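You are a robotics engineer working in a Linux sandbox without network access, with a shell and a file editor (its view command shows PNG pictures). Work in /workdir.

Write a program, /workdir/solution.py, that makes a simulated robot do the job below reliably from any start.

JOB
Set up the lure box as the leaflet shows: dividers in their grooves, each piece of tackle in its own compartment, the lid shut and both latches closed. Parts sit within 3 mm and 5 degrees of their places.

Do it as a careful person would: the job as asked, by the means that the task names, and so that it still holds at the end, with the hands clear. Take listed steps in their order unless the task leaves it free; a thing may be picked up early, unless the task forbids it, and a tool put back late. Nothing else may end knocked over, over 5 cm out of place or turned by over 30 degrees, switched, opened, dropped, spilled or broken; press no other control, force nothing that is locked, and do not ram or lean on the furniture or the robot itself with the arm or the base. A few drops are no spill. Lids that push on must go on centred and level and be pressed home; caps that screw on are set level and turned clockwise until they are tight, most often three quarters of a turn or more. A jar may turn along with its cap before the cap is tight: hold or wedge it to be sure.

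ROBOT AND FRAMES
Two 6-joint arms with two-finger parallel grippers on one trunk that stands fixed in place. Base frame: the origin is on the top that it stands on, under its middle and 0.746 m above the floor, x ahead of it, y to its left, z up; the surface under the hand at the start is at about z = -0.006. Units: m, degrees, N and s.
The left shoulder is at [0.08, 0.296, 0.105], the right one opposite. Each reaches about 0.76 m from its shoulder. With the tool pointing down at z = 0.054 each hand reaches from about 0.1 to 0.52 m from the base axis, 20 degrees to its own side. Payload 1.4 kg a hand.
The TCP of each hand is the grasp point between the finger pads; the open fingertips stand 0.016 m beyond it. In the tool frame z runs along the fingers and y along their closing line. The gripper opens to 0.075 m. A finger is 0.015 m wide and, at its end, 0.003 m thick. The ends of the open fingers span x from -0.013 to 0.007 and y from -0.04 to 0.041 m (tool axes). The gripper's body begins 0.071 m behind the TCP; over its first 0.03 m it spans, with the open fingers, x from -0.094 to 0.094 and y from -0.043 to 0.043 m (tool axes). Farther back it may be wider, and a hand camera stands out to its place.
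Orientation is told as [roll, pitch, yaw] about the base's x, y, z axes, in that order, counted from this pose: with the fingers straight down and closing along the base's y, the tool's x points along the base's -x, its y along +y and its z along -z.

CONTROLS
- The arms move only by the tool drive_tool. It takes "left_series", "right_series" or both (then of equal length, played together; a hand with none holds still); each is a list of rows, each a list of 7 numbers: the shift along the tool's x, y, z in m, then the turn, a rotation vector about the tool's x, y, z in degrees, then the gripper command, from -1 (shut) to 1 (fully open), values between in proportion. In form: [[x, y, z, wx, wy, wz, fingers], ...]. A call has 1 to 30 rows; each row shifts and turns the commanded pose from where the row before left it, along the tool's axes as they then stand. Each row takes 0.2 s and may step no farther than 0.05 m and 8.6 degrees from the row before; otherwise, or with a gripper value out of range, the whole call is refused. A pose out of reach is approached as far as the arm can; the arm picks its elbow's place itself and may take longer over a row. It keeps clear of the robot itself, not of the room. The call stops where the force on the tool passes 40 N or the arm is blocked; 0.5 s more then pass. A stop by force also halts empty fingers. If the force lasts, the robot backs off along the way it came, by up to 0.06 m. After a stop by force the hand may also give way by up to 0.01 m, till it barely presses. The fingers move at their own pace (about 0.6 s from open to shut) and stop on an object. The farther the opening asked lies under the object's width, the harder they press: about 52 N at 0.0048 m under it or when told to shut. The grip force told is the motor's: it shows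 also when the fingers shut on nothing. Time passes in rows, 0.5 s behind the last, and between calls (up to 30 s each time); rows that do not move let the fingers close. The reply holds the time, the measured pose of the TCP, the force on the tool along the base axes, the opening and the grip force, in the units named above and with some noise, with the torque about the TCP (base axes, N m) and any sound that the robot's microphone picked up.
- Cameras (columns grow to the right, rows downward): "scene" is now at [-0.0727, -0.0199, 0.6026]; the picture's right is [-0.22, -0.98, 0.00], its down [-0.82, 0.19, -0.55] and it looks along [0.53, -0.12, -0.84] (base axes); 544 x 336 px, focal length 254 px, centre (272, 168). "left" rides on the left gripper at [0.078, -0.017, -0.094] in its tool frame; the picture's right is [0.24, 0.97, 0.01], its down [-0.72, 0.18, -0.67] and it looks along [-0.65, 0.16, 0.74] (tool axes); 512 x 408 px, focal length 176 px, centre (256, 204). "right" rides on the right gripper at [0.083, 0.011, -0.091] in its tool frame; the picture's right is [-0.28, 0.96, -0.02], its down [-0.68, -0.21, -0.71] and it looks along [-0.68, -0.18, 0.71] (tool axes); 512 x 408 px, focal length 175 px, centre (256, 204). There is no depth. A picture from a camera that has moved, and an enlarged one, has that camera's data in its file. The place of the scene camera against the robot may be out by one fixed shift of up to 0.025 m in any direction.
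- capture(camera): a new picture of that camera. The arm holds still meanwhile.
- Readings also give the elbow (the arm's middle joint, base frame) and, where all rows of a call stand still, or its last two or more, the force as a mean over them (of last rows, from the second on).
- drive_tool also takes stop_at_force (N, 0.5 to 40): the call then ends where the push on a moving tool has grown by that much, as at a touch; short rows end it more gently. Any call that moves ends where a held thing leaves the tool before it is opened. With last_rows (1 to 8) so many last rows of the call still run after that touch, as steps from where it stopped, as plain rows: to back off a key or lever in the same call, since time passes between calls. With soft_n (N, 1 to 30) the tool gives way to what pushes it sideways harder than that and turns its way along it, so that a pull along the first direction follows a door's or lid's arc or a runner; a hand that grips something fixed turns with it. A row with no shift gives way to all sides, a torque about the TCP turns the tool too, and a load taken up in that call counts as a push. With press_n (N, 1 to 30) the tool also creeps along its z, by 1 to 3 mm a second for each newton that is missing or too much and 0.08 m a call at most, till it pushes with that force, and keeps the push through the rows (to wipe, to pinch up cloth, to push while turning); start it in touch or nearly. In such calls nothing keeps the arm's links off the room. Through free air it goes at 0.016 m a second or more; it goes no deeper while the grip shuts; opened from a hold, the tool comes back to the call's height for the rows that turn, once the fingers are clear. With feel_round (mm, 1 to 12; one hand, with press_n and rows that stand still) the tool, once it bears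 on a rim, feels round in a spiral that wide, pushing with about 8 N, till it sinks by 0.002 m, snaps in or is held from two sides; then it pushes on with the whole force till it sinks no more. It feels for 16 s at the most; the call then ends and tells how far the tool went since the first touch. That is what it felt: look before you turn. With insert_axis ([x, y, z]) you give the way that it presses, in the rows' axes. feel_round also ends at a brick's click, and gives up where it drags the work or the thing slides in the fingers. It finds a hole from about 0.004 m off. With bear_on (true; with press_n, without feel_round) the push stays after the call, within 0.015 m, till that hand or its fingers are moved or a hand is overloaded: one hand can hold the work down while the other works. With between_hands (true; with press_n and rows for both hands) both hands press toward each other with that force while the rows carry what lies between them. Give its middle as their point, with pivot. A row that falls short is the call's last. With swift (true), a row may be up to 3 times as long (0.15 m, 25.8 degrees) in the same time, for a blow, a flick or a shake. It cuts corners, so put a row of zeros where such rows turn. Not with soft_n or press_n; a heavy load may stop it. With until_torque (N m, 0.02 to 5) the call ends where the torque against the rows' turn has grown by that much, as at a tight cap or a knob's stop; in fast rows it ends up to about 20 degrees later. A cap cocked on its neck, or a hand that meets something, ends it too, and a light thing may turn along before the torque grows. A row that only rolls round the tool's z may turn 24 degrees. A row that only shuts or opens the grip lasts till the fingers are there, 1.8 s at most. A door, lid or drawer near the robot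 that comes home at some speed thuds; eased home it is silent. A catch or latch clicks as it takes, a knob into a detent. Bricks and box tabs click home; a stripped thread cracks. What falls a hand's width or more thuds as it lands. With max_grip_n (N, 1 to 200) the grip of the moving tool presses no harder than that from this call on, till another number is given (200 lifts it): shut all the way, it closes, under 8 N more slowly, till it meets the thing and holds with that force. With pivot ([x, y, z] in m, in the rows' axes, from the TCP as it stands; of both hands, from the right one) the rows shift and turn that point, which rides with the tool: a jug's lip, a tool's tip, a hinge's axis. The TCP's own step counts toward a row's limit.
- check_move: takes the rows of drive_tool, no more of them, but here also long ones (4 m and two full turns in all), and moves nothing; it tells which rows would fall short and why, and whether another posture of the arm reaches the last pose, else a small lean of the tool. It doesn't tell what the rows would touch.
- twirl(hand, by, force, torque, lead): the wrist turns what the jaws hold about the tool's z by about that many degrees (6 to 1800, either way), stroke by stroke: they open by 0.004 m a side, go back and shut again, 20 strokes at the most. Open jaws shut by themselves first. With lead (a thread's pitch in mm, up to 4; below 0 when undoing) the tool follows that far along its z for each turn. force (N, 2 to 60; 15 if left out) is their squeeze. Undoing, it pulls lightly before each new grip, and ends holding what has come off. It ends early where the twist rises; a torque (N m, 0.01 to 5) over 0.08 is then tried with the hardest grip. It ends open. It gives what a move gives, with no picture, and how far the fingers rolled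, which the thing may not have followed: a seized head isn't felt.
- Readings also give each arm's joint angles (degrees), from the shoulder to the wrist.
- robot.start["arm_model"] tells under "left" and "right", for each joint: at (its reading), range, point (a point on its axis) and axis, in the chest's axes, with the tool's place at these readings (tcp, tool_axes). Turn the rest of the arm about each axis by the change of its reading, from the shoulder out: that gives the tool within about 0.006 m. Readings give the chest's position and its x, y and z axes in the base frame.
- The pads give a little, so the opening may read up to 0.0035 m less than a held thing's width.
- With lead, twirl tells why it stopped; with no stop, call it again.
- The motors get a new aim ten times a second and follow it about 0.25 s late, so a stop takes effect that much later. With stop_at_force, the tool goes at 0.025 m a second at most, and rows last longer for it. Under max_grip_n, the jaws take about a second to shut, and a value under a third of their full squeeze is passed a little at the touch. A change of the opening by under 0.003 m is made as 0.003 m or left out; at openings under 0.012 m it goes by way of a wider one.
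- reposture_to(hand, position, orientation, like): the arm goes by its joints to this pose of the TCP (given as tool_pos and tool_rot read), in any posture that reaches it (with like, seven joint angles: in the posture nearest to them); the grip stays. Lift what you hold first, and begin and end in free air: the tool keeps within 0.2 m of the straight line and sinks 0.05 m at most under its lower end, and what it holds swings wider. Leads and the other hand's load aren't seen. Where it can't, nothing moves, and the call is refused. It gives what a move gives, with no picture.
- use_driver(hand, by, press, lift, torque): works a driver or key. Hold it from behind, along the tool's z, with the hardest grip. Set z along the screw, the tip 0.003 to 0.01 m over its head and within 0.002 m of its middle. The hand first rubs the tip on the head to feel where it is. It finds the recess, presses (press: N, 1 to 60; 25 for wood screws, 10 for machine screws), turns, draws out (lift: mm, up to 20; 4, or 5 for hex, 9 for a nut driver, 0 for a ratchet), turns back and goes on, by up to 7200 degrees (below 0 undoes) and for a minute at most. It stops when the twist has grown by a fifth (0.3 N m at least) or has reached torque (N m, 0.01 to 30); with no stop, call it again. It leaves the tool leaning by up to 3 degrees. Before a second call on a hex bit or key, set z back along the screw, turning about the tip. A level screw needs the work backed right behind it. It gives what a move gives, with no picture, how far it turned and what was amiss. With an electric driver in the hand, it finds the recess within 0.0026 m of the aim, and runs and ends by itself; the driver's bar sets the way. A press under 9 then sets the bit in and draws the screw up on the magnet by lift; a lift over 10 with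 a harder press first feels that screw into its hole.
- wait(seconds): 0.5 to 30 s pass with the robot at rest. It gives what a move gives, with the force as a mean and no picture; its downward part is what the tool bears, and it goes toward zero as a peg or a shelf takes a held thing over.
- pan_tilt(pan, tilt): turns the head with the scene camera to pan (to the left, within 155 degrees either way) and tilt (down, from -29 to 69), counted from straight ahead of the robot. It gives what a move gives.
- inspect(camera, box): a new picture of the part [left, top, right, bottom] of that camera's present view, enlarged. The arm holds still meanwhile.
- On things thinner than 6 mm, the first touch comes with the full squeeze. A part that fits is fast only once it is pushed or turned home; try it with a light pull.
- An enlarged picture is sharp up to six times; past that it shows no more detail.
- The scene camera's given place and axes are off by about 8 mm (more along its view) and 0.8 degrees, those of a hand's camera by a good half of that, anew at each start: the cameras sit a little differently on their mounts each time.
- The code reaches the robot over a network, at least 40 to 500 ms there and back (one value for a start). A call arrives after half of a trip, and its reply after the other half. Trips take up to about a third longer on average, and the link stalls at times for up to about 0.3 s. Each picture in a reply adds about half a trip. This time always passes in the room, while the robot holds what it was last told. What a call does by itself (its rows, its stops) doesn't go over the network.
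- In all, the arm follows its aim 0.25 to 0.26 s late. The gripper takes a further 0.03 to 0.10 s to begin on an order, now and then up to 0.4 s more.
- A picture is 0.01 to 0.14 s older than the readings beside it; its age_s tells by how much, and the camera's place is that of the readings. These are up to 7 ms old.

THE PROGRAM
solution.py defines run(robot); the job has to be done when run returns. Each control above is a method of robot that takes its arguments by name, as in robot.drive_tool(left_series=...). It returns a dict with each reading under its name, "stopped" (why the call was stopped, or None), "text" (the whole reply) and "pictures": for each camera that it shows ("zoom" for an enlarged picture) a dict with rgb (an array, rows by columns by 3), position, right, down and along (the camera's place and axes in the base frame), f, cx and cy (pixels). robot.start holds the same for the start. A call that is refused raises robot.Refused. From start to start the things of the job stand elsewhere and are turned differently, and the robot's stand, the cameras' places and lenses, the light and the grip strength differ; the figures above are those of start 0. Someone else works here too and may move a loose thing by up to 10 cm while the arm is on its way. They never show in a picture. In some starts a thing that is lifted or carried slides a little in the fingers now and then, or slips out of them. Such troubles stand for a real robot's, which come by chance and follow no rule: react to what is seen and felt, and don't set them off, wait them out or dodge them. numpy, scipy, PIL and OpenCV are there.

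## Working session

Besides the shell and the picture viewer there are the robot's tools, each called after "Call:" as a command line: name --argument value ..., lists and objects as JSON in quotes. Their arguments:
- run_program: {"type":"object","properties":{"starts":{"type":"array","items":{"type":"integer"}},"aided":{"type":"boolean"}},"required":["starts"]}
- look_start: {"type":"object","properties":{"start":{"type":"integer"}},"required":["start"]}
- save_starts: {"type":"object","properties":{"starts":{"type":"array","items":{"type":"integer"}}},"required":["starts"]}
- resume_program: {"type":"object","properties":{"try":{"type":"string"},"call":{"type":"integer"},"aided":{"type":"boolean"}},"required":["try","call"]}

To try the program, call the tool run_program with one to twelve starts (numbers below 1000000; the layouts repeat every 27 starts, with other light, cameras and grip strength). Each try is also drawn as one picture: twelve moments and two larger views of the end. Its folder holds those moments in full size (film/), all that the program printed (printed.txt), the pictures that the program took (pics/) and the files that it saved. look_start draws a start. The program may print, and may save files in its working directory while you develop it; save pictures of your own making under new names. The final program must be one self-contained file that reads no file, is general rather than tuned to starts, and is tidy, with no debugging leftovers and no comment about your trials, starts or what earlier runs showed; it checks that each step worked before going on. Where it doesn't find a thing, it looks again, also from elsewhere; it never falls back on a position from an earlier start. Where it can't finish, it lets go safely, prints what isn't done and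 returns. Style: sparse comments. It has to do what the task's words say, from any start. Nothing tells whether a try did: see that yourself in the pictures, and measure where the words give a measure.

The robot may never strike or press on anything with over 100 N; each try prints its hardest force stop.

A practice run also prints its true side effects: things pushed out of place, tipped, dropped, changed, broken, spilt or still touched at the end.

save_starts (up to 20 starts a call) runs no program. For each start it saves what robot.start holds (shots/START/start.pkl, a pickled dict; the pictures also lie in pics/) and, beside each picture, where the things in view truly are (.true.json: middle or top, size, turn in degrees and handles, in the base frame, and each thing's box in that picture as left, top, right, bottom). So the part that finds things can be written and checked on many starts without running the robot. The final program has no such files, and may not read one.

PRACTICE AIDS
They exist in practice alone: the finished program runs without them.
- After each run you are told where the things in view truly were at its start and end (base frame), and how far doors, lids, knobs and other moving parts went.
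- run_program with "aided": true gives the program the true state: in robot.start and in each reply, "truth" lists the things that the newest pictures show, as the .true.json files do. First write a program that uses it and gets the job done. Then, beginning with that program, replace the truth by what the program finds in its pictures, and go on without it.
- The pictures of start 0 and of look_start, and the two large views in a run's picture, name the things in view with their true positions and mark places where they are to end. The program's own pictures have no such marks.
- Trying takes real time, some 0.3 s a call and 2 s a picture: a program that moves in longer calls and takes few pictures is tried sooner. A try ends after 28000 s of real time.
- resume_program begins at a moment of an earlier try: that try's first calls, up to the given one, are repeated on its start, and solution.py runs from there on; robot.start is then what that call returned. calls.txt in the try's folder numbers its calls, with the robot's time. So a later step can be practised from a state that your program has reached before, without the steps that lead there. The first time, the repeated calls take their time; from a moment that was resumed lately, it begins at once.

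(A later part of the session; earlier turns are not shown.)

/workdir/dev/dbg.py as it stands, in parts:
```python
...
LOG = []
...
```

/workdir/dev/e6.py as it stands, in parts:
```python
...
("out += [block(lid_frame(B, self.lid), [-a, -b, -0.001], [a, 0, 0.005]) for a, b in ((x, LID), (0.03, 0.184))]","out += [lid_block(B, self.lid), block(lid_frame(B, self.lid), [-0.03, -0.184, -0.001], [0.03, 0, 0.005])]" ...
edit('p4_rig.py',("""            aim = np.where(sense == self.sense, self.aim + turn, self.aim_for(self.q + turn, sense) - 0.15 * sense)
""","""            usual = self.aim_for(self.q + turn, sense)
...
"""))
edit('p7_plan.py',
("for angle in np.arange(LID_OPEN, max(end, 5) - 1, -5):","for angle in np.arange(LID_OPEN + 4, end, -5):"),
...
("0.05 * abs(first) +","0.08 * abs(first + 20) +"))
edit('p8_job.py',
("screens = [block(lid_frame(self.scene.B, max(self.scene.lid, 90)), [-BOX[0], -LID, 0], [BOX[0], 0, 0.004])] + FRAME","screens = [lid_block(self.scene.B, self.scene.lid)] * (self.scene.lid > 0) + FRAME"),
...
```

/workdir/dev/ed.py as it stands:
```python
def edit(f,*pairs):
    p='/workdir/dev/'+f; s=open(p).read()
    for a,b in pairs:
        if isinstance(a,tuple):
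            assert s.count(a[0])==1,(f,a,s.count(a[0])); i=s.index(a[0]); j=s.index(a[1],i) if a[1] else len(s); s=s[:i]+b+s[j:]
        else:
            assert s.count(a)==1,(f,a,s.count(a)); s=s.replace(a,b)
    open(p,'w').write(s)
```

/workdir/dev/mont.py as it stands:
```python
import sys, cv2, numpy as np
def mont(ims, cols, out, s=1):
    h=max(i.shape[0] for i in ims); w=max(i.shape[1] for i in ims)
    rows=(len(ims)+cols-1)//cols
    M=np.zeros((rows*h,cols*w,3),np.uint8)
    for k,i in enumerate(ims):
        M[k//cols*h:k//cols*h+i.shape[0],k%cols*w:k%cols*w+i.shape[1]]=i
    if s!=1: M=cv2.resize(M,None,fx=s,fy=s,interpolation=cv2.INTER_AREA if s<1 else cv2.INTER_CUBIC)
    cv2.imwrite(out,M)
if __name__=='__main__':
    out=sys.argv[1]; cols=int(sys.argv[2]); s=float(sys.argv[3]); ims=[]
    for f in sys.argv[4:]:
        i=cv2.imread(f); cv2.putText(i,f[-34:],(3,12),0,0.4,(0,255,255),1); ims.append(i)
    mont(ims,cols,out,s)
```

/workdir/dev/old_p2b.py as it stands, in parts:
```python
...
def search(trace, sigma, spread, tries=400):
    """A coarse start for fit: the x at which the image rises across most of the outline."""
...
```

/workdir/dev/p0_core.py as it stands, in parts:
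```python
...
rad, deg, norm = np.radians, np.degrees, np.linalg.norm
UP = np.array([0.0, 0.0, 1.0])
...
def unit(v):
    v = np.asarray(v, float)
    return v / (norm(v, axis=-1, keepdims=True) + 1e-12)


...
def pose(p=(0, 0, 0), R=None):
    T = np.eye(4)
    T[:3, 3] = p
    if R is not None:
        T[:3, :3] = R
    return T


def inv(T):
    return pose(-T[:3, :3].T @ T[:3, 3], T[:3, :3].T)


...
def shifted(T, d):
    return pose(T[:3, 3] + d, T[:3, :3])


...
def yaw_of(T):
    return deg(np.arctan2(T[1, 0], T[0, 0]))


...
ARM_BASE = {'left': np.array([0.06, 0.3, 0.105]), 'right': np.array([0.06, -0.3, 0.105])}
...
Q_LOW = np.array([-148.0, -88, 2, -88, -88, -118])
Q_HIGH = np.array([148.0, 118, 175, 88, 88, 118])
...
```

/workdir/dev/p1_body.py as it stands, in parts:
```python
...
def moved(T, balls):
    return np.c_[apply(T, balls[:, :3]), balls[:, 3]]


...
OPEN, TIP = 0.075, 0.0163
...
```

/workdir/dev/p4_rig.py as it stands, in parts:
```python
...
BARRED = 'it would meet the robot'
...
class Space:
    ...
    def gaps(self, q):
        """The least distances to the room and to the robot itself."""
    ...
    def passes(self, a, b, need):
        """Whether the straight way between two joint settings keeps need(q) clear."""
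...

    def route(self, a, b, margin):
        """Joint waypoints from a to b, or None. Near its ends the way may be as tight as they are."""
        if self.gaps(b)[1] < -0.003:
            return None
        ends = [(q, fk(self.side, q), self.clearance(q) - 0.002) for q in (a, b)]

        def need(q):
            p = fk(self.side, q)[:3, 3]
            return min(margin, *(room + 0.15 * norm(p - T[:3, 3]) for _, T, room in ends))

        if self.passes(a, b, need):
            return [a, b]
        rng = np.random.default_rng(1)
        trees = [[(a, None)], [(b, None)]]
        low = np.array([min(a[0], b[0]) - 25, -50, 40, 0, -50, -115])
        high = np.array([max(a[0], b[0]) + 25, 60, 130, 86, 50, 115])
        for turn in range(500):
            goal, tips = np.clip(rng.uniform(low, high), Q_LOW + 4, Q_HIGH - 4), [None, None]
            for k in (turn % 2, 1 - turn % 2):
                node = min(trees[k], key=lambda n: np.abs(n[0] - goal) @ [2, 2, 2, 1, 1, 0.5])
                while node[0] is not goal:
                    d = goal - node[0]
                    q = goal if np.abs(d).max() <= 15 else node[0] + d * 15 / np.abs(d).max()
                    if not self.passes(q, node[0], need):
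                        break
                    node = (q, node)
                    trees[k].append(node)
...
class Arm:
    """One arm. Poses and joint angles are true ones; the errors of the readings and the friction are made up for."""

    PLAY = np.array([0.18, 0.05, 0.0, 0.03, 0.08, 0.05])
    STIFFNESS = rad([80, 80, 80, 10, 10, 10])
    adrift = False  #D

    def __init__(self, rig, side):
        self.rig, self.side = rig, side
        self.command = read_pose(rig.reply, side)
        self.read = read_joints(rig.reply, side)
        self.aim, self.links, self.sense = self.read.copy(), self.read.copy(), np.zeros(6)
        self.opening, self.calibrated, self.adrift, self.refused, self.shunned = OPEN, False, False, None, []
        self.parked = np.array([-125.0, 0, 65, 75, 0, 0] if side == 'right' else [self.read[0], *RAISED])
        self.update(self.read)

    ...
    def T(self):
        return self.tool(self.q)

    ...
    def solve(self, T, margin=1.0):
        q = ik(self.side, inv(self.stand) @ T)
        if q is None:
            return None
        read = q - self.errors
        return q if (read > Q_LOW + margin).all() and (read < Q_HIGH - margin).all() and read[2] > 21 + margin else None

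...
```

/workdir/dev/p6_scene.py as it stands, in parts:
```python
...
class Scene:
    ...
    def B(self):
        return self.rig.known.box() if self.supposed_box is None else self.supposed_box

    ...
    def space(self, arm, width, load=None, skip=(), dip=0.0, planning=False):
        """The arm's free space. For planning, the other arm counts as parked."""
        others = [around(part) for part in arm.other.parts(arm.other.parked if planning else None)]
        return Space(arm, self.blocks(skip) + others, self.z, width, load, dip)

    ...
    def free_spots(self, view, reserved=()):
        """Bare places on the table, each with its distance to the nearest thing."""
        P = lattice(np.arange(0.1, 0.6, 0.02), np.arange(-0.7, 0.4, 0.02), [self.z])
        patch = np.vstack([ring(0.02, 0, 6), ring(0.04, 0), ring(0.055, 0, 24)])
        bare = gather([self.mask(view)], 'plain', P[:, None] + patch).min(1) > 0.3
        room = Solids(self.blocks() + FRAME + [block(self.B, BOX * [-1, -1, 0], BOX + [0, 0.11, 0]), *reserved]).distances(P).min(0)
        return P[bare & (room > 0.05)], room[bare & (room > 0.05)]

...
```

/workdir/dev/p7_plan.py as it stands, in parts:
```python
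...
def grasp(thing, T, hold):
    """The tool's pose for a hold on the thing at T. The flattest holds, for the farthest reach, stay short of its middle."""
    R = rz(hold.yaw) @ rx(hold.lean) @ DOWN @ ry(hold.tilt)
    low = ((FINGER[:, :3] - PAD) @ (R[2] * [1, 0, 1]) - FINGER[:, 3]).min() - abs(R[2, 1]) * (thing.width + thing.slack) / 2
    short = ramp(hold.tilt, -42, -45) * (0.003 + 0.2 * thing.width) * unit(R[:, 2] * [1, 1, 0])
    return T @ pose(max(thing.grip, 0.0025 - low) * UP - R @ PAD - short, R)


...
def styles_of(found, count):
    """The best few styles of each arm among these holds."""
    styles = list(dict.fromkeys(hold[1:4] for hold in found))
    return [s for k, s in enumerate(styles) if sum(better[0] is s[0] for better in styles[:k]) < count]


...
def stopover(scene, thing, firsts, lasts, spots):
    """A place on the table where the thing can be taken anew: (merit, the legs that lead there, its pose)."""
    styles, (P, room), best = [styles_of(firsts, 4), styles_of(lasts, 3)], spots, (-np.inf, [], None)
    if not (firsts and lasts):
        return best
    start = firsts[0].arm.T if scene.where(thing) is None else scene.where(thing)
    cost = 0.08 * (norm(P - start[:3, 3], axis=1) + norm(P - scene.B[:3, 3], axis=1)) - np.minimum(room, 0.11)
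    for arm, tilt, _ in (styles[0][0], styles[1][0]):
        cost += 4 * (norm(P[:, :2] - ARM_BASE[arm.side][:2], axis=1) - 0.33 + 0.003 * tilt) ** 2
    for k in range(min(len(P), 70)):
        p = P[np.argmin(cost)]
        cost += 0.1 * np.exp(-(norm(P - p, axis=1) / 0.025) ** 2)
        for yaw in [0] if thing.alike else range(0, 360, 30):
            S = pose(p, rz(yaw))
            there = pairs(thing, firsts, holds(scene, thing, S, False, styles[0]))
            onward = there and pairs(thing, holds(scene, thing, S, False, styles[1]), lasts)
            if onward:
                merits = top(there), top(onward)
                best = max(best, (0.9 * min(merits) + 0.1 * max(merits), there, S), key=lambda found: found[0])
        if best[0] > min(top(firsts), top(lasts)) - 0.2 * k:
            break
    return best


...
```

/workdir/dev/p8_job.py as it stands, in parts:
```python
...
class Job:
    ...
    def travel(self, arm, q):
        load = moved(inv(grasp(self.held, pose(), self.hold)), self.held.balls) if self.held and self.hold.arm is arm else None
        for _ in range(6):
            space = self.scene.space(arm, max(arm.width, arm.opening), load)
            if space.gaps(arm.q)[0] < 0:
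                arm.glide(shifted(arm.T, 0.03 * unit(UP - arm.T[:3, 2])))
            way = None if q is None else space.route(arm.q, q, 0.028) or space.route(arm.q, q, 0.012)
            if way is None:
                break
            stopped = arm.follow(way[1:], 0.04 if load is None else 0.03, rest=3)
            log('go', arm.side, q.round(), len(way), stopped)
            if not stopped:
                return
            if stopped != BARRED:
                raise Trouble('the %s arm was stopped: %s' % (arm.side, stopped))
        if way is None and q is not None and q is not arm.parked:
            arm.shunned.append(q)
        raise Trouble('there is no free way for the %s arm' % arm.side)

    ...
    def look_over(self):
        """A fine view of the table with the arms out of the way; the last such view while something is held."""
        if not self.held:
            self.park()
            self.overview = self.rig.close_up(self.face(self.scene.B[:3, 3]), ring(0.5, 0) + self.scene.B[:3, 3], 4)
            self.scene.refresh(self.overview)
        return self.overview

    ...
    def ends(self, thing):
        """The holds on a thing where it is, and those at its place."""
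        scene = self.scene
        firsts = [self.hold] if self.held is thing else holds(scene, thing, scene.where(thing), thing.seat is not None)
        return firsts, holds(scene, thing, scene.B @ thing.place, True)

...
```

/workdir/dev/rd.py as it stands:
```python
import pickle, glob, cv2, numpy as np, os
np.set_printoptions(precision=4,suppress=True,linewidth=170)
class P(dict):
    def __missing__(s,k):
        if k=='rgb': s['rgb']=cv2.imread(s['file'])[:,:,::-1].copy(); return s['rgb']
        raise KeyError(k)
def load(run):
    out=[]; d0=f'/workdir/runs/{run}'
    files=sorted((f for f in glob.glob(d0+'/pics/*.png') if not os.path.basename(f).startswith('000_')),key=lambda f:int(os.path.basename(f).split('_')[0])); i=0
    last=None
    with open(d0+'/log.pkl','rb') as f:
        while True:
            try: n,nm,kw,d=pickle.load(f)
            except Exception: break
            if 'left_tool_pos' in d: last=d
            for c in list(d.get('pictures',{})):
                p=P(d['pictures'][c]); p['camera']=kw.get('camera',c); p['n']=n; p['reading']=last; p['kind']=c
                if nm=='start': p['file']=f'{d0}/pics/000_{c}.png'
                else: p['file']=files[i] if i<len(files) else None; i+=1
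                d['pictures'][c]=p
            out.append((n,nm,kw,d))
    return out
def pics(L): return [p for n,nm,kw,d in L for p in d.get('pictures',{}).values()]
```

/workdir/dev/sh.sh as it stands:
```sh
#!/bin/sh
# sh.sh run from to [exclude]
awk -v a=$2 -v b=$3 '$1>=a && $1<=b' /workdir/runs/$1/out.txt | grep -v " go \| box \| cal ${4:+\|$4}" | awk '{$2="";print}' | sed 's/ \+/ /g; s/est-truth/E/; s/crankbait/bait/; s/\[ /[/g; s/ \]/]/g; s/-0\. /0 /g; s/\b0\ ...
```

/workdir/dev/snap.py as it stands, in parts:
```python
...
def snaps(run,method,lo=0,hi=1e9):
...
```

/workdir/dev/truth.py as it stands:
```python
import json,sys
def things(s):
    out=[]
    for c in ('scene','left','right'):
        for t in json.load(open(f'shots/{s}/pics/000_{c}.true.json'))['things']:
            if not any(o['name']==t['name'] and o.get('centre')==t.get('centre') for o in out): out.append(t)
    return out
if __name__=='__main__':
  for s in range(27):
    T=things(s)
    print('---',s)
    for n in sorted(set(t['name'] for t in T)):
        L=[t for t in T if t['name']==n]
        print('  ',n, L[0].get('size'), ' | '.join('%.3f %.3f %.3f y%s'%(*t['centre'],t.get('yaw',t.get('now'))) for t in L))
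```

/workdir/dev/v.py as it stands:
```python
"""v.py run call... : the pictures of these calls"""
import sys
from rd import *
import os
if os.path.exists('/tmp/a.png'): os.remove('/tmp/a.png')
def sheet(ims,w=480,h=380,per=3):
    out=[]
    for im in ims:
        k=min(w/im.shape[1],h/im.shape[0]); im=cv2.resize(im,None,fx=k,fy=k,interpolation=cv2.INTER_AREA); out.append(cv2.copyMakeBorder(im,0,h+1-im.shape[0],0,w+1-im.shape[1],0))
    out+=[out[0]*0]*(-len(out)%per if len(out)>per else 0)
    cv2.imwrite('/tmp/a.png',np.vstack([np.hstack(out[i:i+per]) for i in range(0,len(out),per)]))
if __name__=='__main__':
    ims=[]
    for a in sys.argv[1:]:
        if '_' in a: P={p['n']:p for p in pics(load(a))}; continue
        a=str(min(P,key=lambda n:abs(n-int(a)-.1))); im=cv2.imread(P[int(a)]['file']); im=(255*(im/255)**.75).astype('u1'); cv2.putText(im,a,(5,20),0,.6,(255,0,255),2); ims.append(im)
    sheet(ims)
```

View /tmp/a.png

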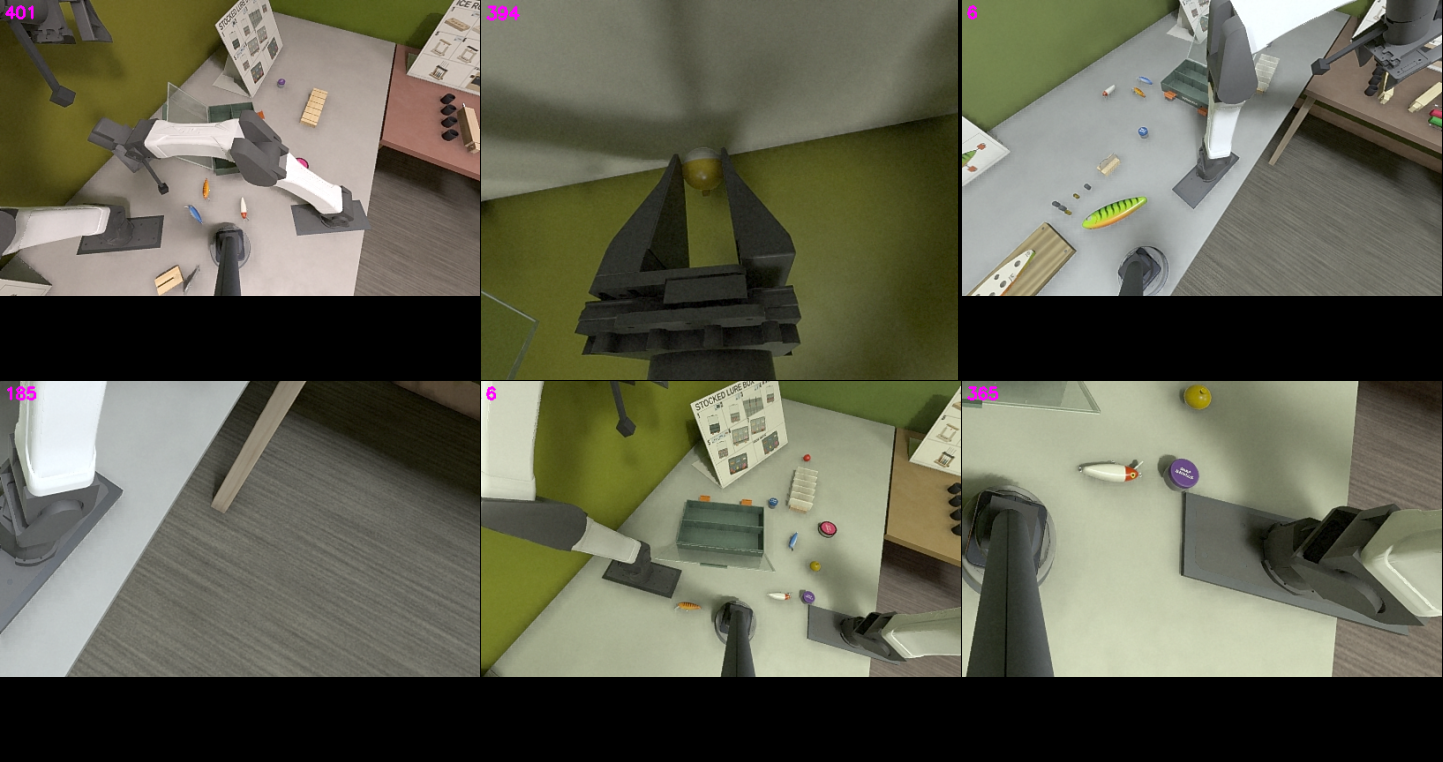

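```bash
cd /workdir/dev; cat > k13.py <<'E'
from snap import *
LOG[:]=[print]
for i,job,(th,) in snaps('038_start216','stow',340,369):
    arm=job.arms['right']; sc=job.scene
    if 'yellow' not in th.name: continue
    f,l=job.ends(th); print(i,[(h.arm.side,round(h.merit,1),h[2:5]) for h in f[:3]]); 
    print([(s[0].side,*s[1:]) for s in styles_of(l,3)], [(h.arm.side,round(h.merit,1),h[2:5]) for h in l[:8]])
    P,room=sc.free_spots(job.look_over()); print(len(P)); 
    for x in np.arange(0.58,0.09,-0.02): print('%.2f'%x,''.join('#' if (norm(P[:,:2]-[x,y],axis=1)<0.005).any() else '.' for y in np.arange(0.38,-0.71,-0.02)))
    print(sc.B[:3,3],yaw_of(sc.B))
E
python3 k13.py
```

```text
361 [('right', np.float64(11.5), (-42, 0, 0)), ('right', np.float64(11.4), (-42, 0, 15)), ('right', np.float64(9.7), (-42, 20, 345))]
[('left', -15, 0), ('right', -15, 0), ('left', -22, 0), ('right', -22, 0)] [('left', np.float64(8.4), (-15, 0, 0)), ('right', np.float64(8.4), (-15, 0, 0)), ('left', np.float64(6.0), (-22, 0, 0)), ('right', np.float64(6.0), (-22, 0, 0))]
go right [-125.    0.   65.   75.    0.    0.] 19 None
192
0.58 .............................................#######...
0.56 ...........#.................#...............#######...
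0.54 .............................#####...........######....
0.52 ..............................###...........#######....
0.50 ..............................###...........######.....
0.48 ..............................##...........######......
0.46 ..............................#............######......
0.44 ..............................#...........######.......
0.42 ..............................#..........#######.......
0.40 ..............................#..........######........
0.38 ..............................#.........######.........
0.36 .....#.........................#........######.........
0.34 .....#.........................####...#######..........
0.32 ....##............................###########..........
0.30 ....##.............................#########...........
0.28 ...###..............................#######............
0.26 ...####..............................######............
0.24 ..#######............................#####.............
0.22 ....######............................##...............
0.20 ......####.............................................
0.18 .......###.............................................
0.16 .......####..............###...........................
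0.14 .........................##............................
0.12 .........................#.............................
0.10 .........................#.............................
[ 0.3535 -0.0389  0.0009] 4.820364222075224
```

```bash
cd /workdir/dev; cat lib.py | head -30; python3 - <<'E'
from ed import edit
edit('p4_rig.py',("""            goal, tips = np.clip(rng.uniform(low, high), Q_LOW + 4, Q_HIGH - 4), [None, None]
""","""            goal = rng.uniform(low, high) if turn % 6 < 4 or turn < 30 else rng.normal(trees[turn % 2][-1][0], [3, 3, 4, 8, 8, 12])
            goal, tips = np.clip(goal, Q_LOW + 4, Q_HIGH - 4), [None, None]
"""))
E
cat > k13.py <<'E'
from snap import *
import time
LOG[:]=[print]
for i,job,(th,) in snaps('038_start216','stow',399,399):
    arm=job.arms['right']; sc=job.scene
    sp=sc.space(arm,max(arm.width,arm.opening),None)
    for m in (.028,.012):
        t=time.time(); w=sp.route(arm.q,arm.parked,m); print(w and len(w),time.time()-t)
    for d in (UP,unit(UP-arm.T[:3,2]),-arm.T[:3,2]):
        print([ (q is not None) and np.round(sp.gaps(q),4) for q in [arm.solve(shifted(arm.T,s*d)) for s in (0,.005,.01,.02,.03,.05,.08)]])
    break
E
python3 k13.py
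```

```text
from scipy.optimize import least_squares
import glob,sys
sys.path.insert(0,'/workdir/dev')
from rd import *
from mont import mont
import truth
exec(compile(''.join(open(f).read() for f in sorted(glob.glob('/workdir/dev/p[0-9]*_*.py'))+['/workdir/dev/dbg.py']),'parts','exec'))

def rect(v,o,a,b,ra,rb,s=5000,gamma=0.6):
    A,Bb=np.meshgrid(np.arange(ra[0],ra[1],1/s),np.arange(rb[1],rb[0],-1/s))
    im=(255*(sample(v.rgb,v.project(np.array(o)+A[...,None]*np.array(a)+Bb[...,None]*np.array(b)))[:,:,::-1]/255)**gamma).astype('u1').copy()
    st=0.01 if s<9000 else 0.005
    for i in range(int(np.ceil(ra[0]/st)),int(ra[1]/st)+1):
        x=int(round((i*st-ra[0])*s)); cv2.putText(im,'%d'%round(i*st*1e3),(x-8,10),0,0.35,(0,0,255))
        for j in range(int(np.ceil(rb[0]/st)),int(rb[1]/st)+1):
            y=int(round((rb[1]-j*st)*s)); cv2.circle(im,(x,y),1,(0,255,255),-1); cv2.putText(im,'%d'%round(j*st*1e3),(0,y+3),0,0.35,(0,0,255))
    return im

def plot(series,w=400,h=220,title=''):
    im=np.full((h,w,3),255,np.uint8); X=np.concatenate([s[0] for s in series]); Y=np.concatenate([s[1] for s in series])
    x0,x1,y0,y1=X.min(),X.max()+1e-9,Y.min(),Y.max()+1e-9; f=lambda x,y:(int(40+(x-x0)/(x1-x0)*(w-50)),int(h-18-(y-y0)/(y1-y0)*(h-36)))
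    if y0<0<y1: cv2.line(im,f(x0,0),f(x1,0),(200,200,200))
    for s,c in zip(series,[(255,0,0),(0,0,255),(0,150,0),(0,150,200),(200,0,200),(0,0,0)]*9):
        for a in zip(*s): cv2.circle(im,f(*a),2,c,-1)
    for t,p in (('%.2f'%y0,(0,h-18)),('%.2f'%y1,(0,22)),('%.2f'%x0,(40,h-3)),('%.2f'%x1,(w-45,h-3)),(title,(60,11))): cv2.putText(im,t,p,0,0.38,(0,0,0))
    return im


class Replay:
    """feeds a logged run's replies back in order"""
None 2.162745952606201
None 2.254784107208252
[array([0.0056, 0.0287]), array([0.0076, 0.0274]), array([0.0103, 0.0265]), array([0.0169, 0.0264]), array([0.0218, 0.0262]), array([0.002 , 0.0239]), False]
[array([0.0056, 0.0287]), array([0.0082, 0.029 ]), array([0.0117, 0.0294]), array([0.0197, 0.0307]), array([0.025 , 0.0323]), array([0.0079, 0.0364]), array([-0.0154,  0.    ])]
[array([0.0056, 0.0287]), array([0.0085, 0.0309]), array([0.0122, 0.0336]), array([0.015 , 0.0398]), array([0.017 , 0.0466]), array([0.0177, 0.05  ]), array([-0.0042,  0.    ])]
```

```bash
cd /workdir/dev; python3 - <<'E'
from ed import edit
edit('p4_rig.py',("""            goal = rng.uniform(low, high) if turn % 6 < 4 or turn < 30 else rng.normal(trees[turn % 2][-1][0], [3, 3, 4, 8, 8, 12])
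            goal, tips = np.clip(goal, Q_LOW + 4, Q_HIGH - 4), [None, None]
""","""            goal, tips = np.clip(rng.uniform(low, high), Q_LOW + 4, Q_HIGH - 4), [None, None]
"""),
("""    def route(self, a, b, margin):
        \"\"\"Joint waypoints from a to b, or None. Near its ends the way may be as tight as they are.\"\"\"
""","""    def route(self, a, b, margin, trail=()):
        \"\"\"Joint waypoints from a to b, or None. The way may be tighter near its ends and back along the trail that led to a.\"\"\"
"""),
("""        trees = [[(a, None)], [(b, None)]]
""","""        trees = [[(a, None)], [(b, None)]]
        for q in reversed(trail):
            if self.passes(q, trees[0][-1][0], lambda q: min(need(q), 0.005)):
                trees[0].append((q, trees[0][-1]))
"""),
("""        self.opening, self.calibrated, self.adrift, self.refused, self.shunned = OPEN, False, False, None, []
""","""        self.opening, self.calibrated, self.adrift, self.refused, self.shunned, self.trail = OPEN, False, False, None, [], []
"""),
("    adrift = False  #D\n","    adrift, trail = False, []  #D\n"))
edit('p8_job.py',("space.route(arm.q, q, 0.012)\n","space.route(arm.q, q, 0.012, arm.trail)\n"),
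("""            if not stopped:
                return
            if stopped != BARRED:""","""            if not stopped:
                arm.trail = (arm.trail + way)[-60:]
                return
            if stopped != BARRED:"""))
edit('p7_plan.py',("""    for arm, tilt, _ in (styles[0][0], styles[1][0]):
        cost += 4 * (norm(P[:, :2] - ARM_BASE[arm.side][:2], axis=1) - 0.33 + 0.003 * tilt) ** 2
""","""    for hold in (max(found, key=lambda hold: hold.merit + 3 * hold.arm.calibrated) for found in (firsts, lasts)):
        cost += 4 * (norm(P[:, :2] - ARM_BASE[hold.arm.side][:2], axis=1) - 0.33 + 0.003 * hold.tilt) ** 2
"""))
E
cat > k13.py <<'E'
from snap import *
import time
LOG[:]=[print]; trail=[]
for i,job,(th,) in snaps('038_start216','stow',361,399):
    arm=job.arms['right']; sc=job.scene
    load = moved(inv(grasp(job.held, pose(), job.hold)), job.held.balls) if job.held else None
    sp=sc.space(arm,max(arm.width,arm.opening),load)
    if i==361: s=stopover(sc,th,*job.ends(th),sc.free_spots(job.look_over())); print(s[0],s[2][:3,3]); continue
    g={380:[76,58,40,51,28,38.],391:[74,54,49,39,18,23.],399:arm.parked}[i]
    t=time.time(); w=sp.route(arm.q,np.array(g),.028) or sp.route(arm.q,np.array(g),.012,trail); print(i,w and len(w),time.time()-t); trail+=w or []
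    if i==399: break
E
python3 k13.py; ./sh.sh 038_start219 455 530 | head -40
```

```text
go right [-125.    0.   65.   75.    0.    0.] 19 None
10.896302321635103 [ 0.5    -0.24    0.0009]
380 25 3.0069377422332764
391 5 0.4900386333465576
399 40 2.748347282409668
461 stopover 11.740 [0.3 -0.48 -0.002]
469 sight 0.493
469 take blue bait 8.971 right (30, 0, 0) 9.238 moved [0.1 -1.2 0 0 0 -0.2] E [-0.9 -0.5 -0.] yaw -0.3
473 gripped 0.001 18.500 [-2.3, 0.7, 3.1]
483 held 0.328 [-1.3 1.6 -0.8 0 -1.4 2.] E [4.3 -1.4 -2.4] yaw 1.9 tilt 20
486 plan blue bait 14.000 14.000 16.800
489 sight 0.213
489 found blue bait [0.294 -0.483 -0.002] 34.681 0.774 0.213
489 found blue bait [0.296 -0.482 -0.002] -145.619 0.705 0.181
489 take blue bait 14.000 right (0, 0, 0) 14.000 moved [7. -0.1 0 0 0 -175.4] E [2. -5.6 -2.] yaw -178.3 tilt 48
489 TROUBLE the blue bait is not where it was
489 plan blue bait 14.000 14.000 16.800
493 sight 0.178
493 found blue bait [0.286 -0.487 -0.002] 23.322 0.741 0.108
493 found blue bait [0.287 -0.487 -0.002] 22.993 0.695 0.123
493 take blue bait 14.000 right (0, 0, 0) 14.000 moved [3.1 1.9 0 0 0 175.7] E [0.3 -2.5 -2.] yaw -2.7 tilt 48
493 TROUBLE the blue bait is not where it was
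493 plan blue bait 14.000 14.000 16.800
496 sight 0.202
496 found blue bait [0.295 -0.483 -0.002] 33.896 0.774 0.201
496 found blue bait [0.296 -0.482 -0.002] -146.137 0.689 0.179
496 take blue bait 14.000 right (0, 0, 0) 14.000 moved [1.9 1.8 0 0 0 -176.5] E [1.8 -4.6 -2.] yaw -179.1 tilt 48
496 TROUBLE the blue bait is not where it was
496 plan blue bait 14.000 14.000 16.800
500 sight 0.175
500 found blue bait [0.285 -0.489 -0.002] -152.102 0.738 0.132
500 found blue bait [0.283 -0.489 -0.002] -152.918 0.688 0.134
500 take blue bait 14.000 right (0, 0, 0) 14.000 moved [2.8 1. 0 0 0 -178.5] E [1. -1.8 -2.] yaw 2.4 tilt 48
500 TROUBLE the blue bait is not where it was
500 plan blue bait 14.000 14.000 16.800
503 sight 0.233
503 found blue bait [0.294 -0.483 -0.002] 34.492 0.764 0.233
503 found blue bait [0.294 -0.483 -0.002] 34.330 0.620 0.190
503 take blue bait 14.000 right (0, 0, 0) 14.000 moved [3.6 1. 0 0 0 179.1] E [1.8 -5.4 -2.] yaw -178.5 tilt 48
503 TROUBLE the blue bait is not where it was
503 plan blue bait 14.000 14.000 16.800
506 sight 0.189
506 found blue bait [0.282 -0.49 -0.002] -155.699 0.741 0.135
506 found blue bait [0.284 -0.49 -0.002] -152.616 0.691 0.118
506 take blue bait 14.000 right (0, 0, 0) 14.000 moved [3.6 0.5 0 0 0 -179.] E [1.6 -1.8 -2.] yaw 2.5 tilt 48
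```

```bash
cd /workdir/dev; ./sh.sh 038_start219 507 600 "plan\|found" | head -40; python3 v.py 038_start219 469 483 489 493 560 586
```

```text
509 sight 0.217
509 take blue bait 14.000 right (0, 0, 0) 14.000 moved [3.3 0.6 0 0 0 179.] E [2. -5.2 -2.] yaw -178.5 tilt 48
509 TROUBLE the blue bait is not where it was
512 sight 0.179
512 take blue bait 14.000 right (0, 0, 0) 14.000 moved [2.8 0.4 0 0 0 171.9] E [1.8 -2.3 -2.] yaw -6.6 tilt 48
512 TROUBLE the blue bait is not where it was
515 sight 0.190
515 take blue bait 14.000 right (0, 0, 0) 14.000 moved [2.5 2.9 0 0 0 -168.7] E [4.1 -5.4 -2.] yaw -175.3 tilt 48
515 TROUBLE the blue bait is not where it was
519 sight 0.158
556 TROUBLE the blue bait is not where it was
559 sight 0.197
559 take blue bait 14.000 right (0, 0, 180) 14.000 moved [-0.9 -0.4 0 0 0 5.1] E [2.7 -5.2 -2.] yaw -178.4 tilt 48
563 gripped 0.000 17.900 [-0.1, 1.3, 2.3]
571 held 0.181 [-0.2 0.1 -0.4 0 -0.7 -1.1] E [-4.1 -0.9 -2.5] yaw 178.5 tilt 48
577 hover [-0.078 0.119 43.38]
578 down 0.031 [-0.228 -0.657 1.13] [0.3, -1.4, 2.4]
579 down 0.014 [-0.654 -0.627 0.394] [1.0, -1.0, 3.4]
580 down 0.003 [-0.15 0.336 0.843] [-0.3, 1.5, 4.0]
583 set [0.137 0.036 1.173]
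587 seat blue bait 0.157 [-0.1 -0.4 0 0 0 2.5] E [-3.3 -1.5 -2.] yaw 179.0 tilt 48
587 TROUBLE the blue bait is not where it was
587 FAILED stow the blue bait the blue crankbait is not where it was
587 == move the hands clear
```

View /tmp/a.png

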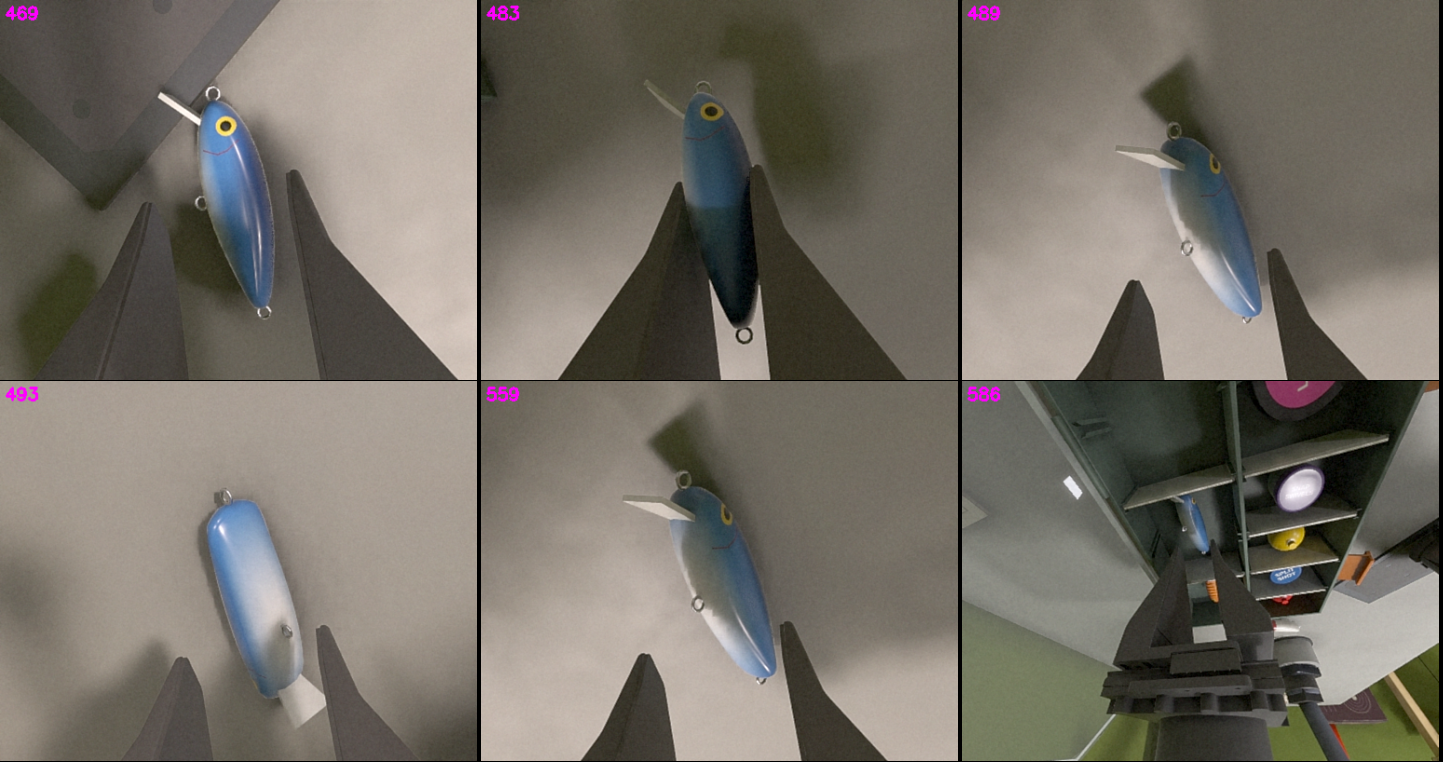

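```bash
cd /workdir/runs; for f in 03[2-8]*/out.txt; do awk -v f=$f '/ take .*crankbait/{t=$0; on=1} / take /&&!/crankbait/{on=0} / gripped/{g=$0} / held /&&on{print f, t, "|", g, "|", $0; on=0} / seat .*crankbait/{if ($NF>2) print "     ",f,$0}' $f; done | sed 's/crankbait//; s/est-truth/E/g; s/\/out.txt//; s/ \+/ /g; s/moved \[[^]]*\]//; s/gripped None//' | awk '{ if ($NF>=3) print; else n++ } END{print n, "with tilt<3"}' | cut -c1-230
```

```text
037_start232 436 752 take orange 14.000 right (0, 0, 0) 14.000  E [ 0.9 2.5 -0.1] yaw 0.8 tilt 0 | 442 764  0.004 18.400 [2.4, 6.5, -0.4] | 449 771 held 0.335 [-0.7 1.3 2. 0. 4.4 1. ] E [1.6 2.3 1.9] yaw 0.5 tilt 7
038_start219 469 678 take blue 8.971 right (30, 0, 0) 9.238  E [-0.9 -0.5 -0. ] yaw -0.3 tilt 0 | 473 684  0.001 18.500 [-2.3, 0.7, 3.1] | 483 703 held 0.328 [-1.3 1.6 -0.8 -0. -1.4 2. ] E [ 4.3 -1.4 -2.4] yaw 1.9 tilt 20
038_start219 559 826 take blue 14.000 right (0, 0, 180) 14.000  E [ 2.7 -5.2 -2. ] yaw -178.4 tilt 48 | 563 834  0.000 17.900 [-0.1, 1.3, 2.3] | 571 847 held 0.181 [-0.2 0.1 -0.4 0. -0.7 -1.1] E [-4.1 -0.9 -2.5] yaw 178.5 tilt 48
 038_start219 587 870 seat blue 0.157 [-0.1 -0.4 -0. 0. 0. 2.5] E [-3.3 -1.5 -2. ] yaw 179.0 tilt 48
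73 with tilt<3
```

```bash
cd /workdir/dev; cat dbg.py | head -40; cat > k14.py <<'E'
from lib import *
import sys
L=load(sys.argv[1])
for i in range(int(sys.argv[2]),int(sys.argv[3])):
    e=L[i]; r=e[3]
    tr=[t for t in (r.get('truth') or []) if sys.argv[4] in t['name']] if r.get('pictures') else []
    print(i,e[1],r.get('right_tool_pos'),r.get('right_tool_rot'),r.get('right_gripper_width'),r.get('right_grip_force'),r.get('heard') or '',r.get('stopped') or '',[{k:v for k,v in t.items() if k not in('name','box','size')} for t in tr])
E
python3 k14.py 038_start219 468 490 "blue cr" | cut -c1-260
```

```text
MM = np.array([1e3] * 3 + [57.3] * 3)
LOG = []


def local(A, B):
    D = inv(A) @ B
    return (np.r_[D[:3, 3], rotvec(D[:3, :3])] * MM).round(1)


def log(*a):
    text = ' '.join('%.3f' % x if isinstance(x, (float, np.floating)) else np.array2string(x, precision=3, suppress_small=True, max_line_width=300) if isinstance(x, np.ndarray) else str(x) for x in a)
    if LOG:
        LOG[0](text)


def true_pose(t):
    return pose([*t['centre'][:2], t['foot_top_z'][0]], rz(t['yaw']))


def check(job, thing, T):
    """estimate minus truth, in the box's axes"""
    TT = getattr(job.rig.robot, 'seen_truth', None)
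    if not isinstance(TT, dict) or 'box' not in TT:
        return ''
    word = thing.name.split()[-1]
    Bt = true_pose(TT['box']) @ pose([0, 0.0035, 0])
    B = job.scene.B
    c = apply(T, [0, 0, getattr(thing, 'height', 0.039) / 2])
    e = [(((c - B[:3, 3]) - (t['centre'] - Bt[:3, 3])) @ B[:3, :3] * 1e3, t) for t in TT['now'] if t['name'].endswith(word)]
    if not e:
        return 'truth: none'
    e, t = min(e, key=lambda a: norm(a[0]))
    return 'est-truth %s yaw %.1f tilt %s' % (e.round(1), wrap(yaw_of(T) - t['yaw'], 180 if thing.alike else 360) if word in ('divider', 'crankbait') else 0, t.get('tilt'))
468 capture None None None None   []
469 inspect None None None None   []
470 check_move None None None None   []
471 drive_tool [-0.037, -0.2129, 0.0135] [0.7, 27.9, 146.7] 0.033 0.0   []
472 drive_tool [-0.0362, -0.2127, 0.0124] [0.7, 28.0, 146.5] 0.0185 12.4   []
473 drive_tool [-0.0361, -0.2127, 0.0124] [0.7, 28.0, 146.5] 0.0185 12.8   []
474 check_move None None None None   []
475 drive_tool [-0.0384, -0.2115, 0.0434] [0.4, 26.8, 146.8] 0.0182 11.9   []
476 check_move None None None None   []
477 drive_tool [0.178, -0.0526, 0.1954] [28.5, -9.7, -13.1] 0.0182 11.9   []
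478 check_move None None None None   []
479 drive_tool [0.2892, -0.4966, 0.0531] [3.6, 28.8, -147.6] 0.0182 11.5   []
480 check_move None None None None   []
481 drive_tool [0.2896, -0.4955, 0.053] [3.2, 29.3, -148.1] 0.0182 11.8   []
482 capture None None None None   []
483 inspect None None None None   []
484 drive_tool [0.2893, -0.4935, 0.0231] [3.0, 32.9, -150.2] 0.0182 11.9   []
485 drive_tool [0.2898, -0.4928, 0.0237] [3.0, 32.9, -150.0] 0.0263 0.1   []
486 drive_tool [0.2889, -0.4916, 0.0526] [2.7, 33.0, -150.6] 0.0263 0.1   []
487 drive_tool [0.2995, -0.4899, 0.0552] [2.5, 0.7, -149.1] 0.0333 0.1   []
488 capture None None None None   []
489 inspect None None None None   []
```

```bash
cd /workdir/dev; python3 - <<'E'
import sys; sys.path.insert(0,'.')
from rd import *
L=load('038_start219')
for i in (469,482,488):
    print(i,[t for t in L[i][3]['truth'] if 'crank' in t['name']])
L=load('037_start232')
for i in (436,449): print(i,[t for t in L[i][3]['truth'] if 'crank' in t['name']])
E
./sh.sh 038_start228 322 345 | head -20
```

```text
469 [{'name': 'small crankbait', 'centre': [0.262, -0.136, 0.009], 'size': [0.069, 0.024, 0.018], 'yaw': -52.0, 'tilt': 0, 'foot_top_z': [0.0, 0.018]}, {'name': 'small crankbait', 'centre': [-0.014, -0.222, 0.005], 'size': [0.069, 0.024, 0.018], 'yaw': 146.0, 'tilt': 0, 'foot_top_z': [-0.004, 0.014]}, {'name': 'small crankbait', 'centre': [0.097, -0.08, 0.005], 'size': [0.069, 0.024, 0.018], 'yaw': -163.0, 'tilt': 0, 'foot_top_z': [-0.004, 0.014]}]
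482 [{'name': 'small crankbait', 'centre': [0.262, -0.136, 0.009], 'size': [0.069, 0.024, 0.018], 'yaw': -52.0, 'tilt': 0, 'foot_top_z': [0.0, 0.018]}, {'name': 'small crankbait', 'centre': [0.301, -0.481, 0.042], 'size': [0.069, 0.024, 0.018], 'yaw': -150.0, 'tilt': 20, 'foot_top_z': [0.022, 0.063]}, {'name': 'small crankbait', 'centre': [0.097, -0.08, 0.005], 'size': [0.069, 0.024, 0.018], 'yaw': -163.0, 'tilt': 0, 'foot_top_z': [-0.004, 0.014]}]
488 [{'name': 'small crankbait', 'centre': [0.262, -0.136, 0.009], 'size': [0.069, 0.024, 0.018], 'yaw': -52.0, 'tilt': 0, 'foot_top_z': [0.0, 0.018]}, {'name': 'small crankbait', 'centre': [0.299, -0.482, 0.007], 'size': [0.069, 0.024, 0.018], 'yaw': -147.0, 'tilt': 48, 'foot_top_z': [-0.009, 0.022]}, {'name': 'small crankbait', 'centre': [0.097, -0.08, 0.005], 'size': [0.069, 0.024, 0.018], 'yaw': -163.0, 'tilt': 0, 'foot_top_z': [-0.004, 0.014]}]
436 [{'name': 'small crankbait', 'centre': [0.165, 0.09, 0.008], 'size': [0.069, 0.024, 0.018], 'yaw': -20.0, 'tilt': 0, 'foot_top_z': [-0.001, 0.017]}, {'name': 'small crankbait', 'centre': [0.275, 0.15, 0.008], 'size': [0.069, 0.024, 0.018], 'yaw': 28.0, 'tilt': 0, 'foot_top_z': [-0.001, 0.017]}, {'name': 'small crankbait', 'centre': [0.063, 0.14, 0.008], 'size': [0.069, 0.024, 0.018], 'yaw': -164.0, 'tilt': 0, 'foot_top_z': [-0.001, 0.017]}]
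449 [{'name': 'small crankbait', 'centre': [0.309, -0.028, 0.057], 'size': [0.069, 0.024, 0.018], 'yaw': -62.0, 'tilt': 7, 'foot_top_z': [0.043, 0.07]}, {'name': 'small crankbait', 'centre': [0.275, 0.15, 0.008], 'size': [0.069, 0.024, 0.018], 'yaw': 28.0, 'tilt': 0, 'foot_top_z': [-0.001, 0.017]}, {'name': 'small crankbait', 'centre': [0.063, 0.14, 0.008], 'size': [0.069, 0.024, 0.018], 'yaw': -164.0, 'tilt': 0, 'foot_top_z': [-0.001, 0.017]}]
323 seat red bobber 0.520 [-0.2 -1.2 0 0 0 0.] E [-1.9 1.9 0.]
323 == stow the split shot tub
323 plan split shot tub 14.000 13.550 16.260
327 sight 0.615
327 take split shot tub 13.550 right (-15, 0, 0) 13.550 moved [-0.2 -0.4 0 0 0 0.] E [-2.9 -3.7 -0.2]
331 gripped 0.001 30.400 [1.0, -0.2, 3.1]
333 STOPPED stopped in row 9 (right hand): the held thing left the tool; the commanded pose is now the measured one
333 LOST split shot tub 0.000 ight joints allow a turn about the tool's z of: [90.0, -150.0]
333 TROUBLE the split shot tub slipped from the fingers
344 seat split shot tub 0.024 [-6.4 -0.2 0 0 0 0.] E [98.2 -152.1 4.]
```

```bash
cd /workdir/runs; for f in 02[5-9]*/out.txt 03[0-8]*/out.txt; do awk -v f=$f '/ take /{t=$0; on=1} / gripped/{g=$5" "$6} / held /&&on{print f, t, "|", g, "|", $0; on=0}' $f; done | sed 's/crankbait//; s/est-truth/E/g; s/\/out.txt//; s/ \+/ /g; s/moved \[[^]]*\]//; s/gripped None//' > /tmp/held.txt; wc -l /tmp/held.txt; python3 - <<'E'
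import re,numpy as np
for l in open('/tmp/held.txt'):
    m=re.search(r'held (\S+) \[([^]]*)\] E \[([^]]*)\] yaw (\S+) tilt (\d+)',l)
    if not m: continue
    v=np.array(m.group(2).split(),float)
    if int(m.group(5))>=4 or np.linalg.norm(v[:3])>7: print(re.sub(r'E \[[^]]*\] yaw \S+','',l.strip(),1)[:200])
E
grep -l "left the tool" */out.txt
```

```text
521 /tmp/held.txt
028_start108 80 106 take divider 13.041 right (0, 0, 90) 13.041   tilt 3 | 0.002 1.500 | 92 120 held 0.587 [ 0.1 -7.4 1.5 -0. -0.1 0.1] E [ 0.3 -1.5 1.1] yaw 0.6 tilt 0
028_start119 164 176 take divider 13.041 right (0, 0, 90) 13.041   tilt 4 | 0.001 1.600 | 177 193 held 0.620 [-0.3 -8. 1. -0.3 0.2 -0.1] E [ 0.1 -2.8 -0. ] yaw -0.4 tilt 0
028_start119 191 215 take divider 13.041 right (0, 0, 90) 13.041   tilt 2 | 0.001 1.600 | 202 229 held 0.610 [-0.3 9. 1.2 0.5 0. -0.2] E [ 0.2 -1.3 0.8] yaw -0.4 tilt 0
034_start225 290 422 take divider 9.220 right (-36, 0, 90) 8.685   tilt 4 | 0.002 1.600 | 303 440 held 0.498 [-0.6 -7.2 1.4 -0.1 0.4 -0.3] E [-0.4 -0.1 0.7] yaw 0.7 tilt 0
035_start231 49 88 take divider 13.041 right (0, 0, 90) 13.041   tilt 3 | 0.001 1.500 | 62 108 held 0.675 [-0.4 -8.9 -0.4 -0.8 0.2 0.1] E [ 0.2 0.2 -0.3] yaw 0.3 tilt 0
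035_start231 79 136 take divider 13.041 right (0, 0, 90) 13.041   tilt 2 | 0.001 1.500 | 89 149 held 0.674 [ -0.7 -10.1 0.4 -0.5 0.2 0. ] E [ 0.5 -0.9 1. ] yaw 0.3 tilt 0
037_start232 436 752 take orange 14.000 right (0, 0, 0) 14.000   tilt 0 | 0.004 18.400 | 449 771 held 0.335 [-0.7 1.3 2. 0. 4.4 1. ] E [1.6 2.3 1.9] yaw 0.5 tilt 7
037_start242 445 679 take yellow bobber 13.550 right (-15, 0, 0) 13.550   tilt 41 | 0.000 29.900 | 458 697 held 0.231 [ 1.6 0. -0.6 0. 0. 0. ] E [-1.8 0.1 0.5] yaw 0.0 tilt 41
038_start219 469 678 take blue 8.971 right (30, 0, 0) 9.238   tilt 0 | 0.001 18.500 | 483 703 held 0.328 [-1.3 1.6 -0.8 -0. -1.4 2. ] E [ 4.3 -1.4 -2.4] yaw 1.9 tilt 20
038_start219 559 826 take blue 14.000 right (0, 0, 180) 14.000   tilt 48 | 0.000 17.900 | 571 847 held 0.181 [-0.2 0.1 -0.4 0. -0.7 -1.1] E [-4.1 -0.9 -2.5] yaw 178.5 tilt 48
038_start223 182 334 take divider 9.799 right (-22, 0, 270) 6.629   tilt 7 | 0.001 1.700 | 192 351 held 0.545 [ 0.2 -6.6 2.8 -0.5 0.1 0.3] E [-0.3 0.4 0.3] yaw 0.2 tilt 0
038_start223 408 734 take swivel tub 13.025 right (-30, 0, 45) 13.100   tilt 0 | 0.001 30.700 | 415 751 held 0.249 [ 6.8 4.2 -1.4 0. 0. 0. ] E [ 5.6 18.1 -2. ] yaw 0.0 tilt 1
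038_start225 148 243 take divider 11.002 right (-15, 0, 90) 9.619   tilt 7 | 0.001 1.600 | 160 262 held 0.672 [-0.7 -5.5 4.4 -0.5 0.1 -0.3] E [ 0.8 -0.3 0.7] yaw 0.2 tilt 0
038_start225 233 368 take divider 9.220 right (-36, 0, 90) 9.167   tilt 7 | 0.002 1.600 | 246 387 held 0.510 [-0.9 -7.2 1.3 0.5 0.4 -0.3] E [-1.6 -0.1 1.7] yaw 1.0 tilt 0
038_start225 588 941 take yellow bobber 12.584 right (-30, 0, 45) 8.075   tilt 0 | 0.001 29.300 | 595 954 held 0.322 [17. -2.9 0.5 0. 0. 0. ] E [19.5 17.6 -2.7] yaw 0.0 tilt 0
038_start228/out.txt<stdin>:6: DeprecationWarning: 'count' is passed as positional argument
```

```bash
cd /workdir/dev; ./sh.sh 038_start223 385 440 "down\|hover" | head -24; ./sh.sh 038_start225 565 630 "down\|hover" | head -24; python3 v.py 038_start223 396 408 415 038_start225 576 588 595
```

```text
389 set [-0.018 -0.42 1.052]
393 seat yellow bobber 0.687 [-1.2 -0.6 0 0 0 0.] E [0.4 -0.7 0.]
393 == stow the swivel tub
393 plan swivel tub 13.100 13.550 14.882
396 sight 0.440
396 take swivel tub 12.363 right (-22, 0, 15) moved [11.2 6.5 0.1 0 0 0.] E [3.9 14.8 0.2]
396 TROUBLE the swivel tub is not where it was
396 plan swivel tub 13.025 13.550 -inf
404 found swivel tub [0.609 -0.16 -0.003] 0.000 0.982 0.634
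404 stopover 15.700 [0.42 -0.48 -0.003]
408 sight 0.428
408 take swivel tub 13.025 right (-30, 0, 45) 13.100 moved [-2.4 -2.8 -0.1 0 0 0.] E [4. 11.1 0.1]
411 gripped 0.001 30.700 [12.4, 3.7, 0.4]
415 held 0.249 [6.8 4.2 -1.4 0 0 0.] E [5.6 18.1 -2.] tilt 1
418 plan swivel tub 14.000 13.550 16.260
421 sight 0.602
421 take swivel tub 13.550 right (-15, 0, 0) 13.550 moved [-3.8 -5. 0 0 0 0.] E [4.3 4.4 0.]
424 gripped 0.001 30.200 [1.1, -0.2, 2.0]
431 held 0.419 [-1.2 -0.1 1. 0 0 0.] E [0.5 -0.5 -0.1] tilt 1
565 seat split shot tub 0.667 [-0.8 0.8 -0.1 0 0 0.] E [0.8 0.2 -0.1]
565 == stow the yellow bobber
565 plan yellow bobber 13.100 9.616 3.881
572 found orange bait [0.043 -0.136 -0.004] -10.222 1.000 0.313
572 found white bait [0.03 0.134 -0.004] -94.694 1.013 0.385
572 stopover 12.311 [0.46 -0.38 -0.004]
576 sight 0.540
576 take yellow bobber 13.100 right (-30, 0, 45) 12.584 moved [14.8 -4.7 1. 0 0 0.] E [7.2 14.6 0.1]
576 TROUBLE the yellow bobber is not where it was
576 plan yellow bobber 12.584 9.616 -inf
584 found yellow bobber [0.63 -0.215 -0.004] 0.000 0.980 0.485
584 found white bait [0.03 0.134 -0.004] -94.676 1.010 0.387
584 stopover 12.254 [0.46 -0.38 -0.004]
588 sight 0.545
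588 take yellow bobber 12.584 right (-30, 0, 45) 8.075 moved [4.6 2.9 -0.1 0 0 0.] E [7.8 20. 0.1]
591 gripped 0.001 29.300 [6.9, 0.5, 5.6]
595 held 0.322 [17. -2.9 0.5 0 0 0.] E [19.5 17.6 -2.7]
598 plan yellow bobber 14.000 9.616 11.932
601 sight 0.012
601 found yellow bobber [0.438 -0.378 -0.004] 0.000 0.967 0.705
601 take yellow bobber 13.550 right (-15, 0, 0) 13.550 moved [-22.2 2.4 -0.1 0 0 0.] E [1.6 2.5 -0.1]
601 TROUBLE the yellow bobber is not where it was
601 plan yellow bobber 14.000 9.616 11.932
604 sight 0.708
```

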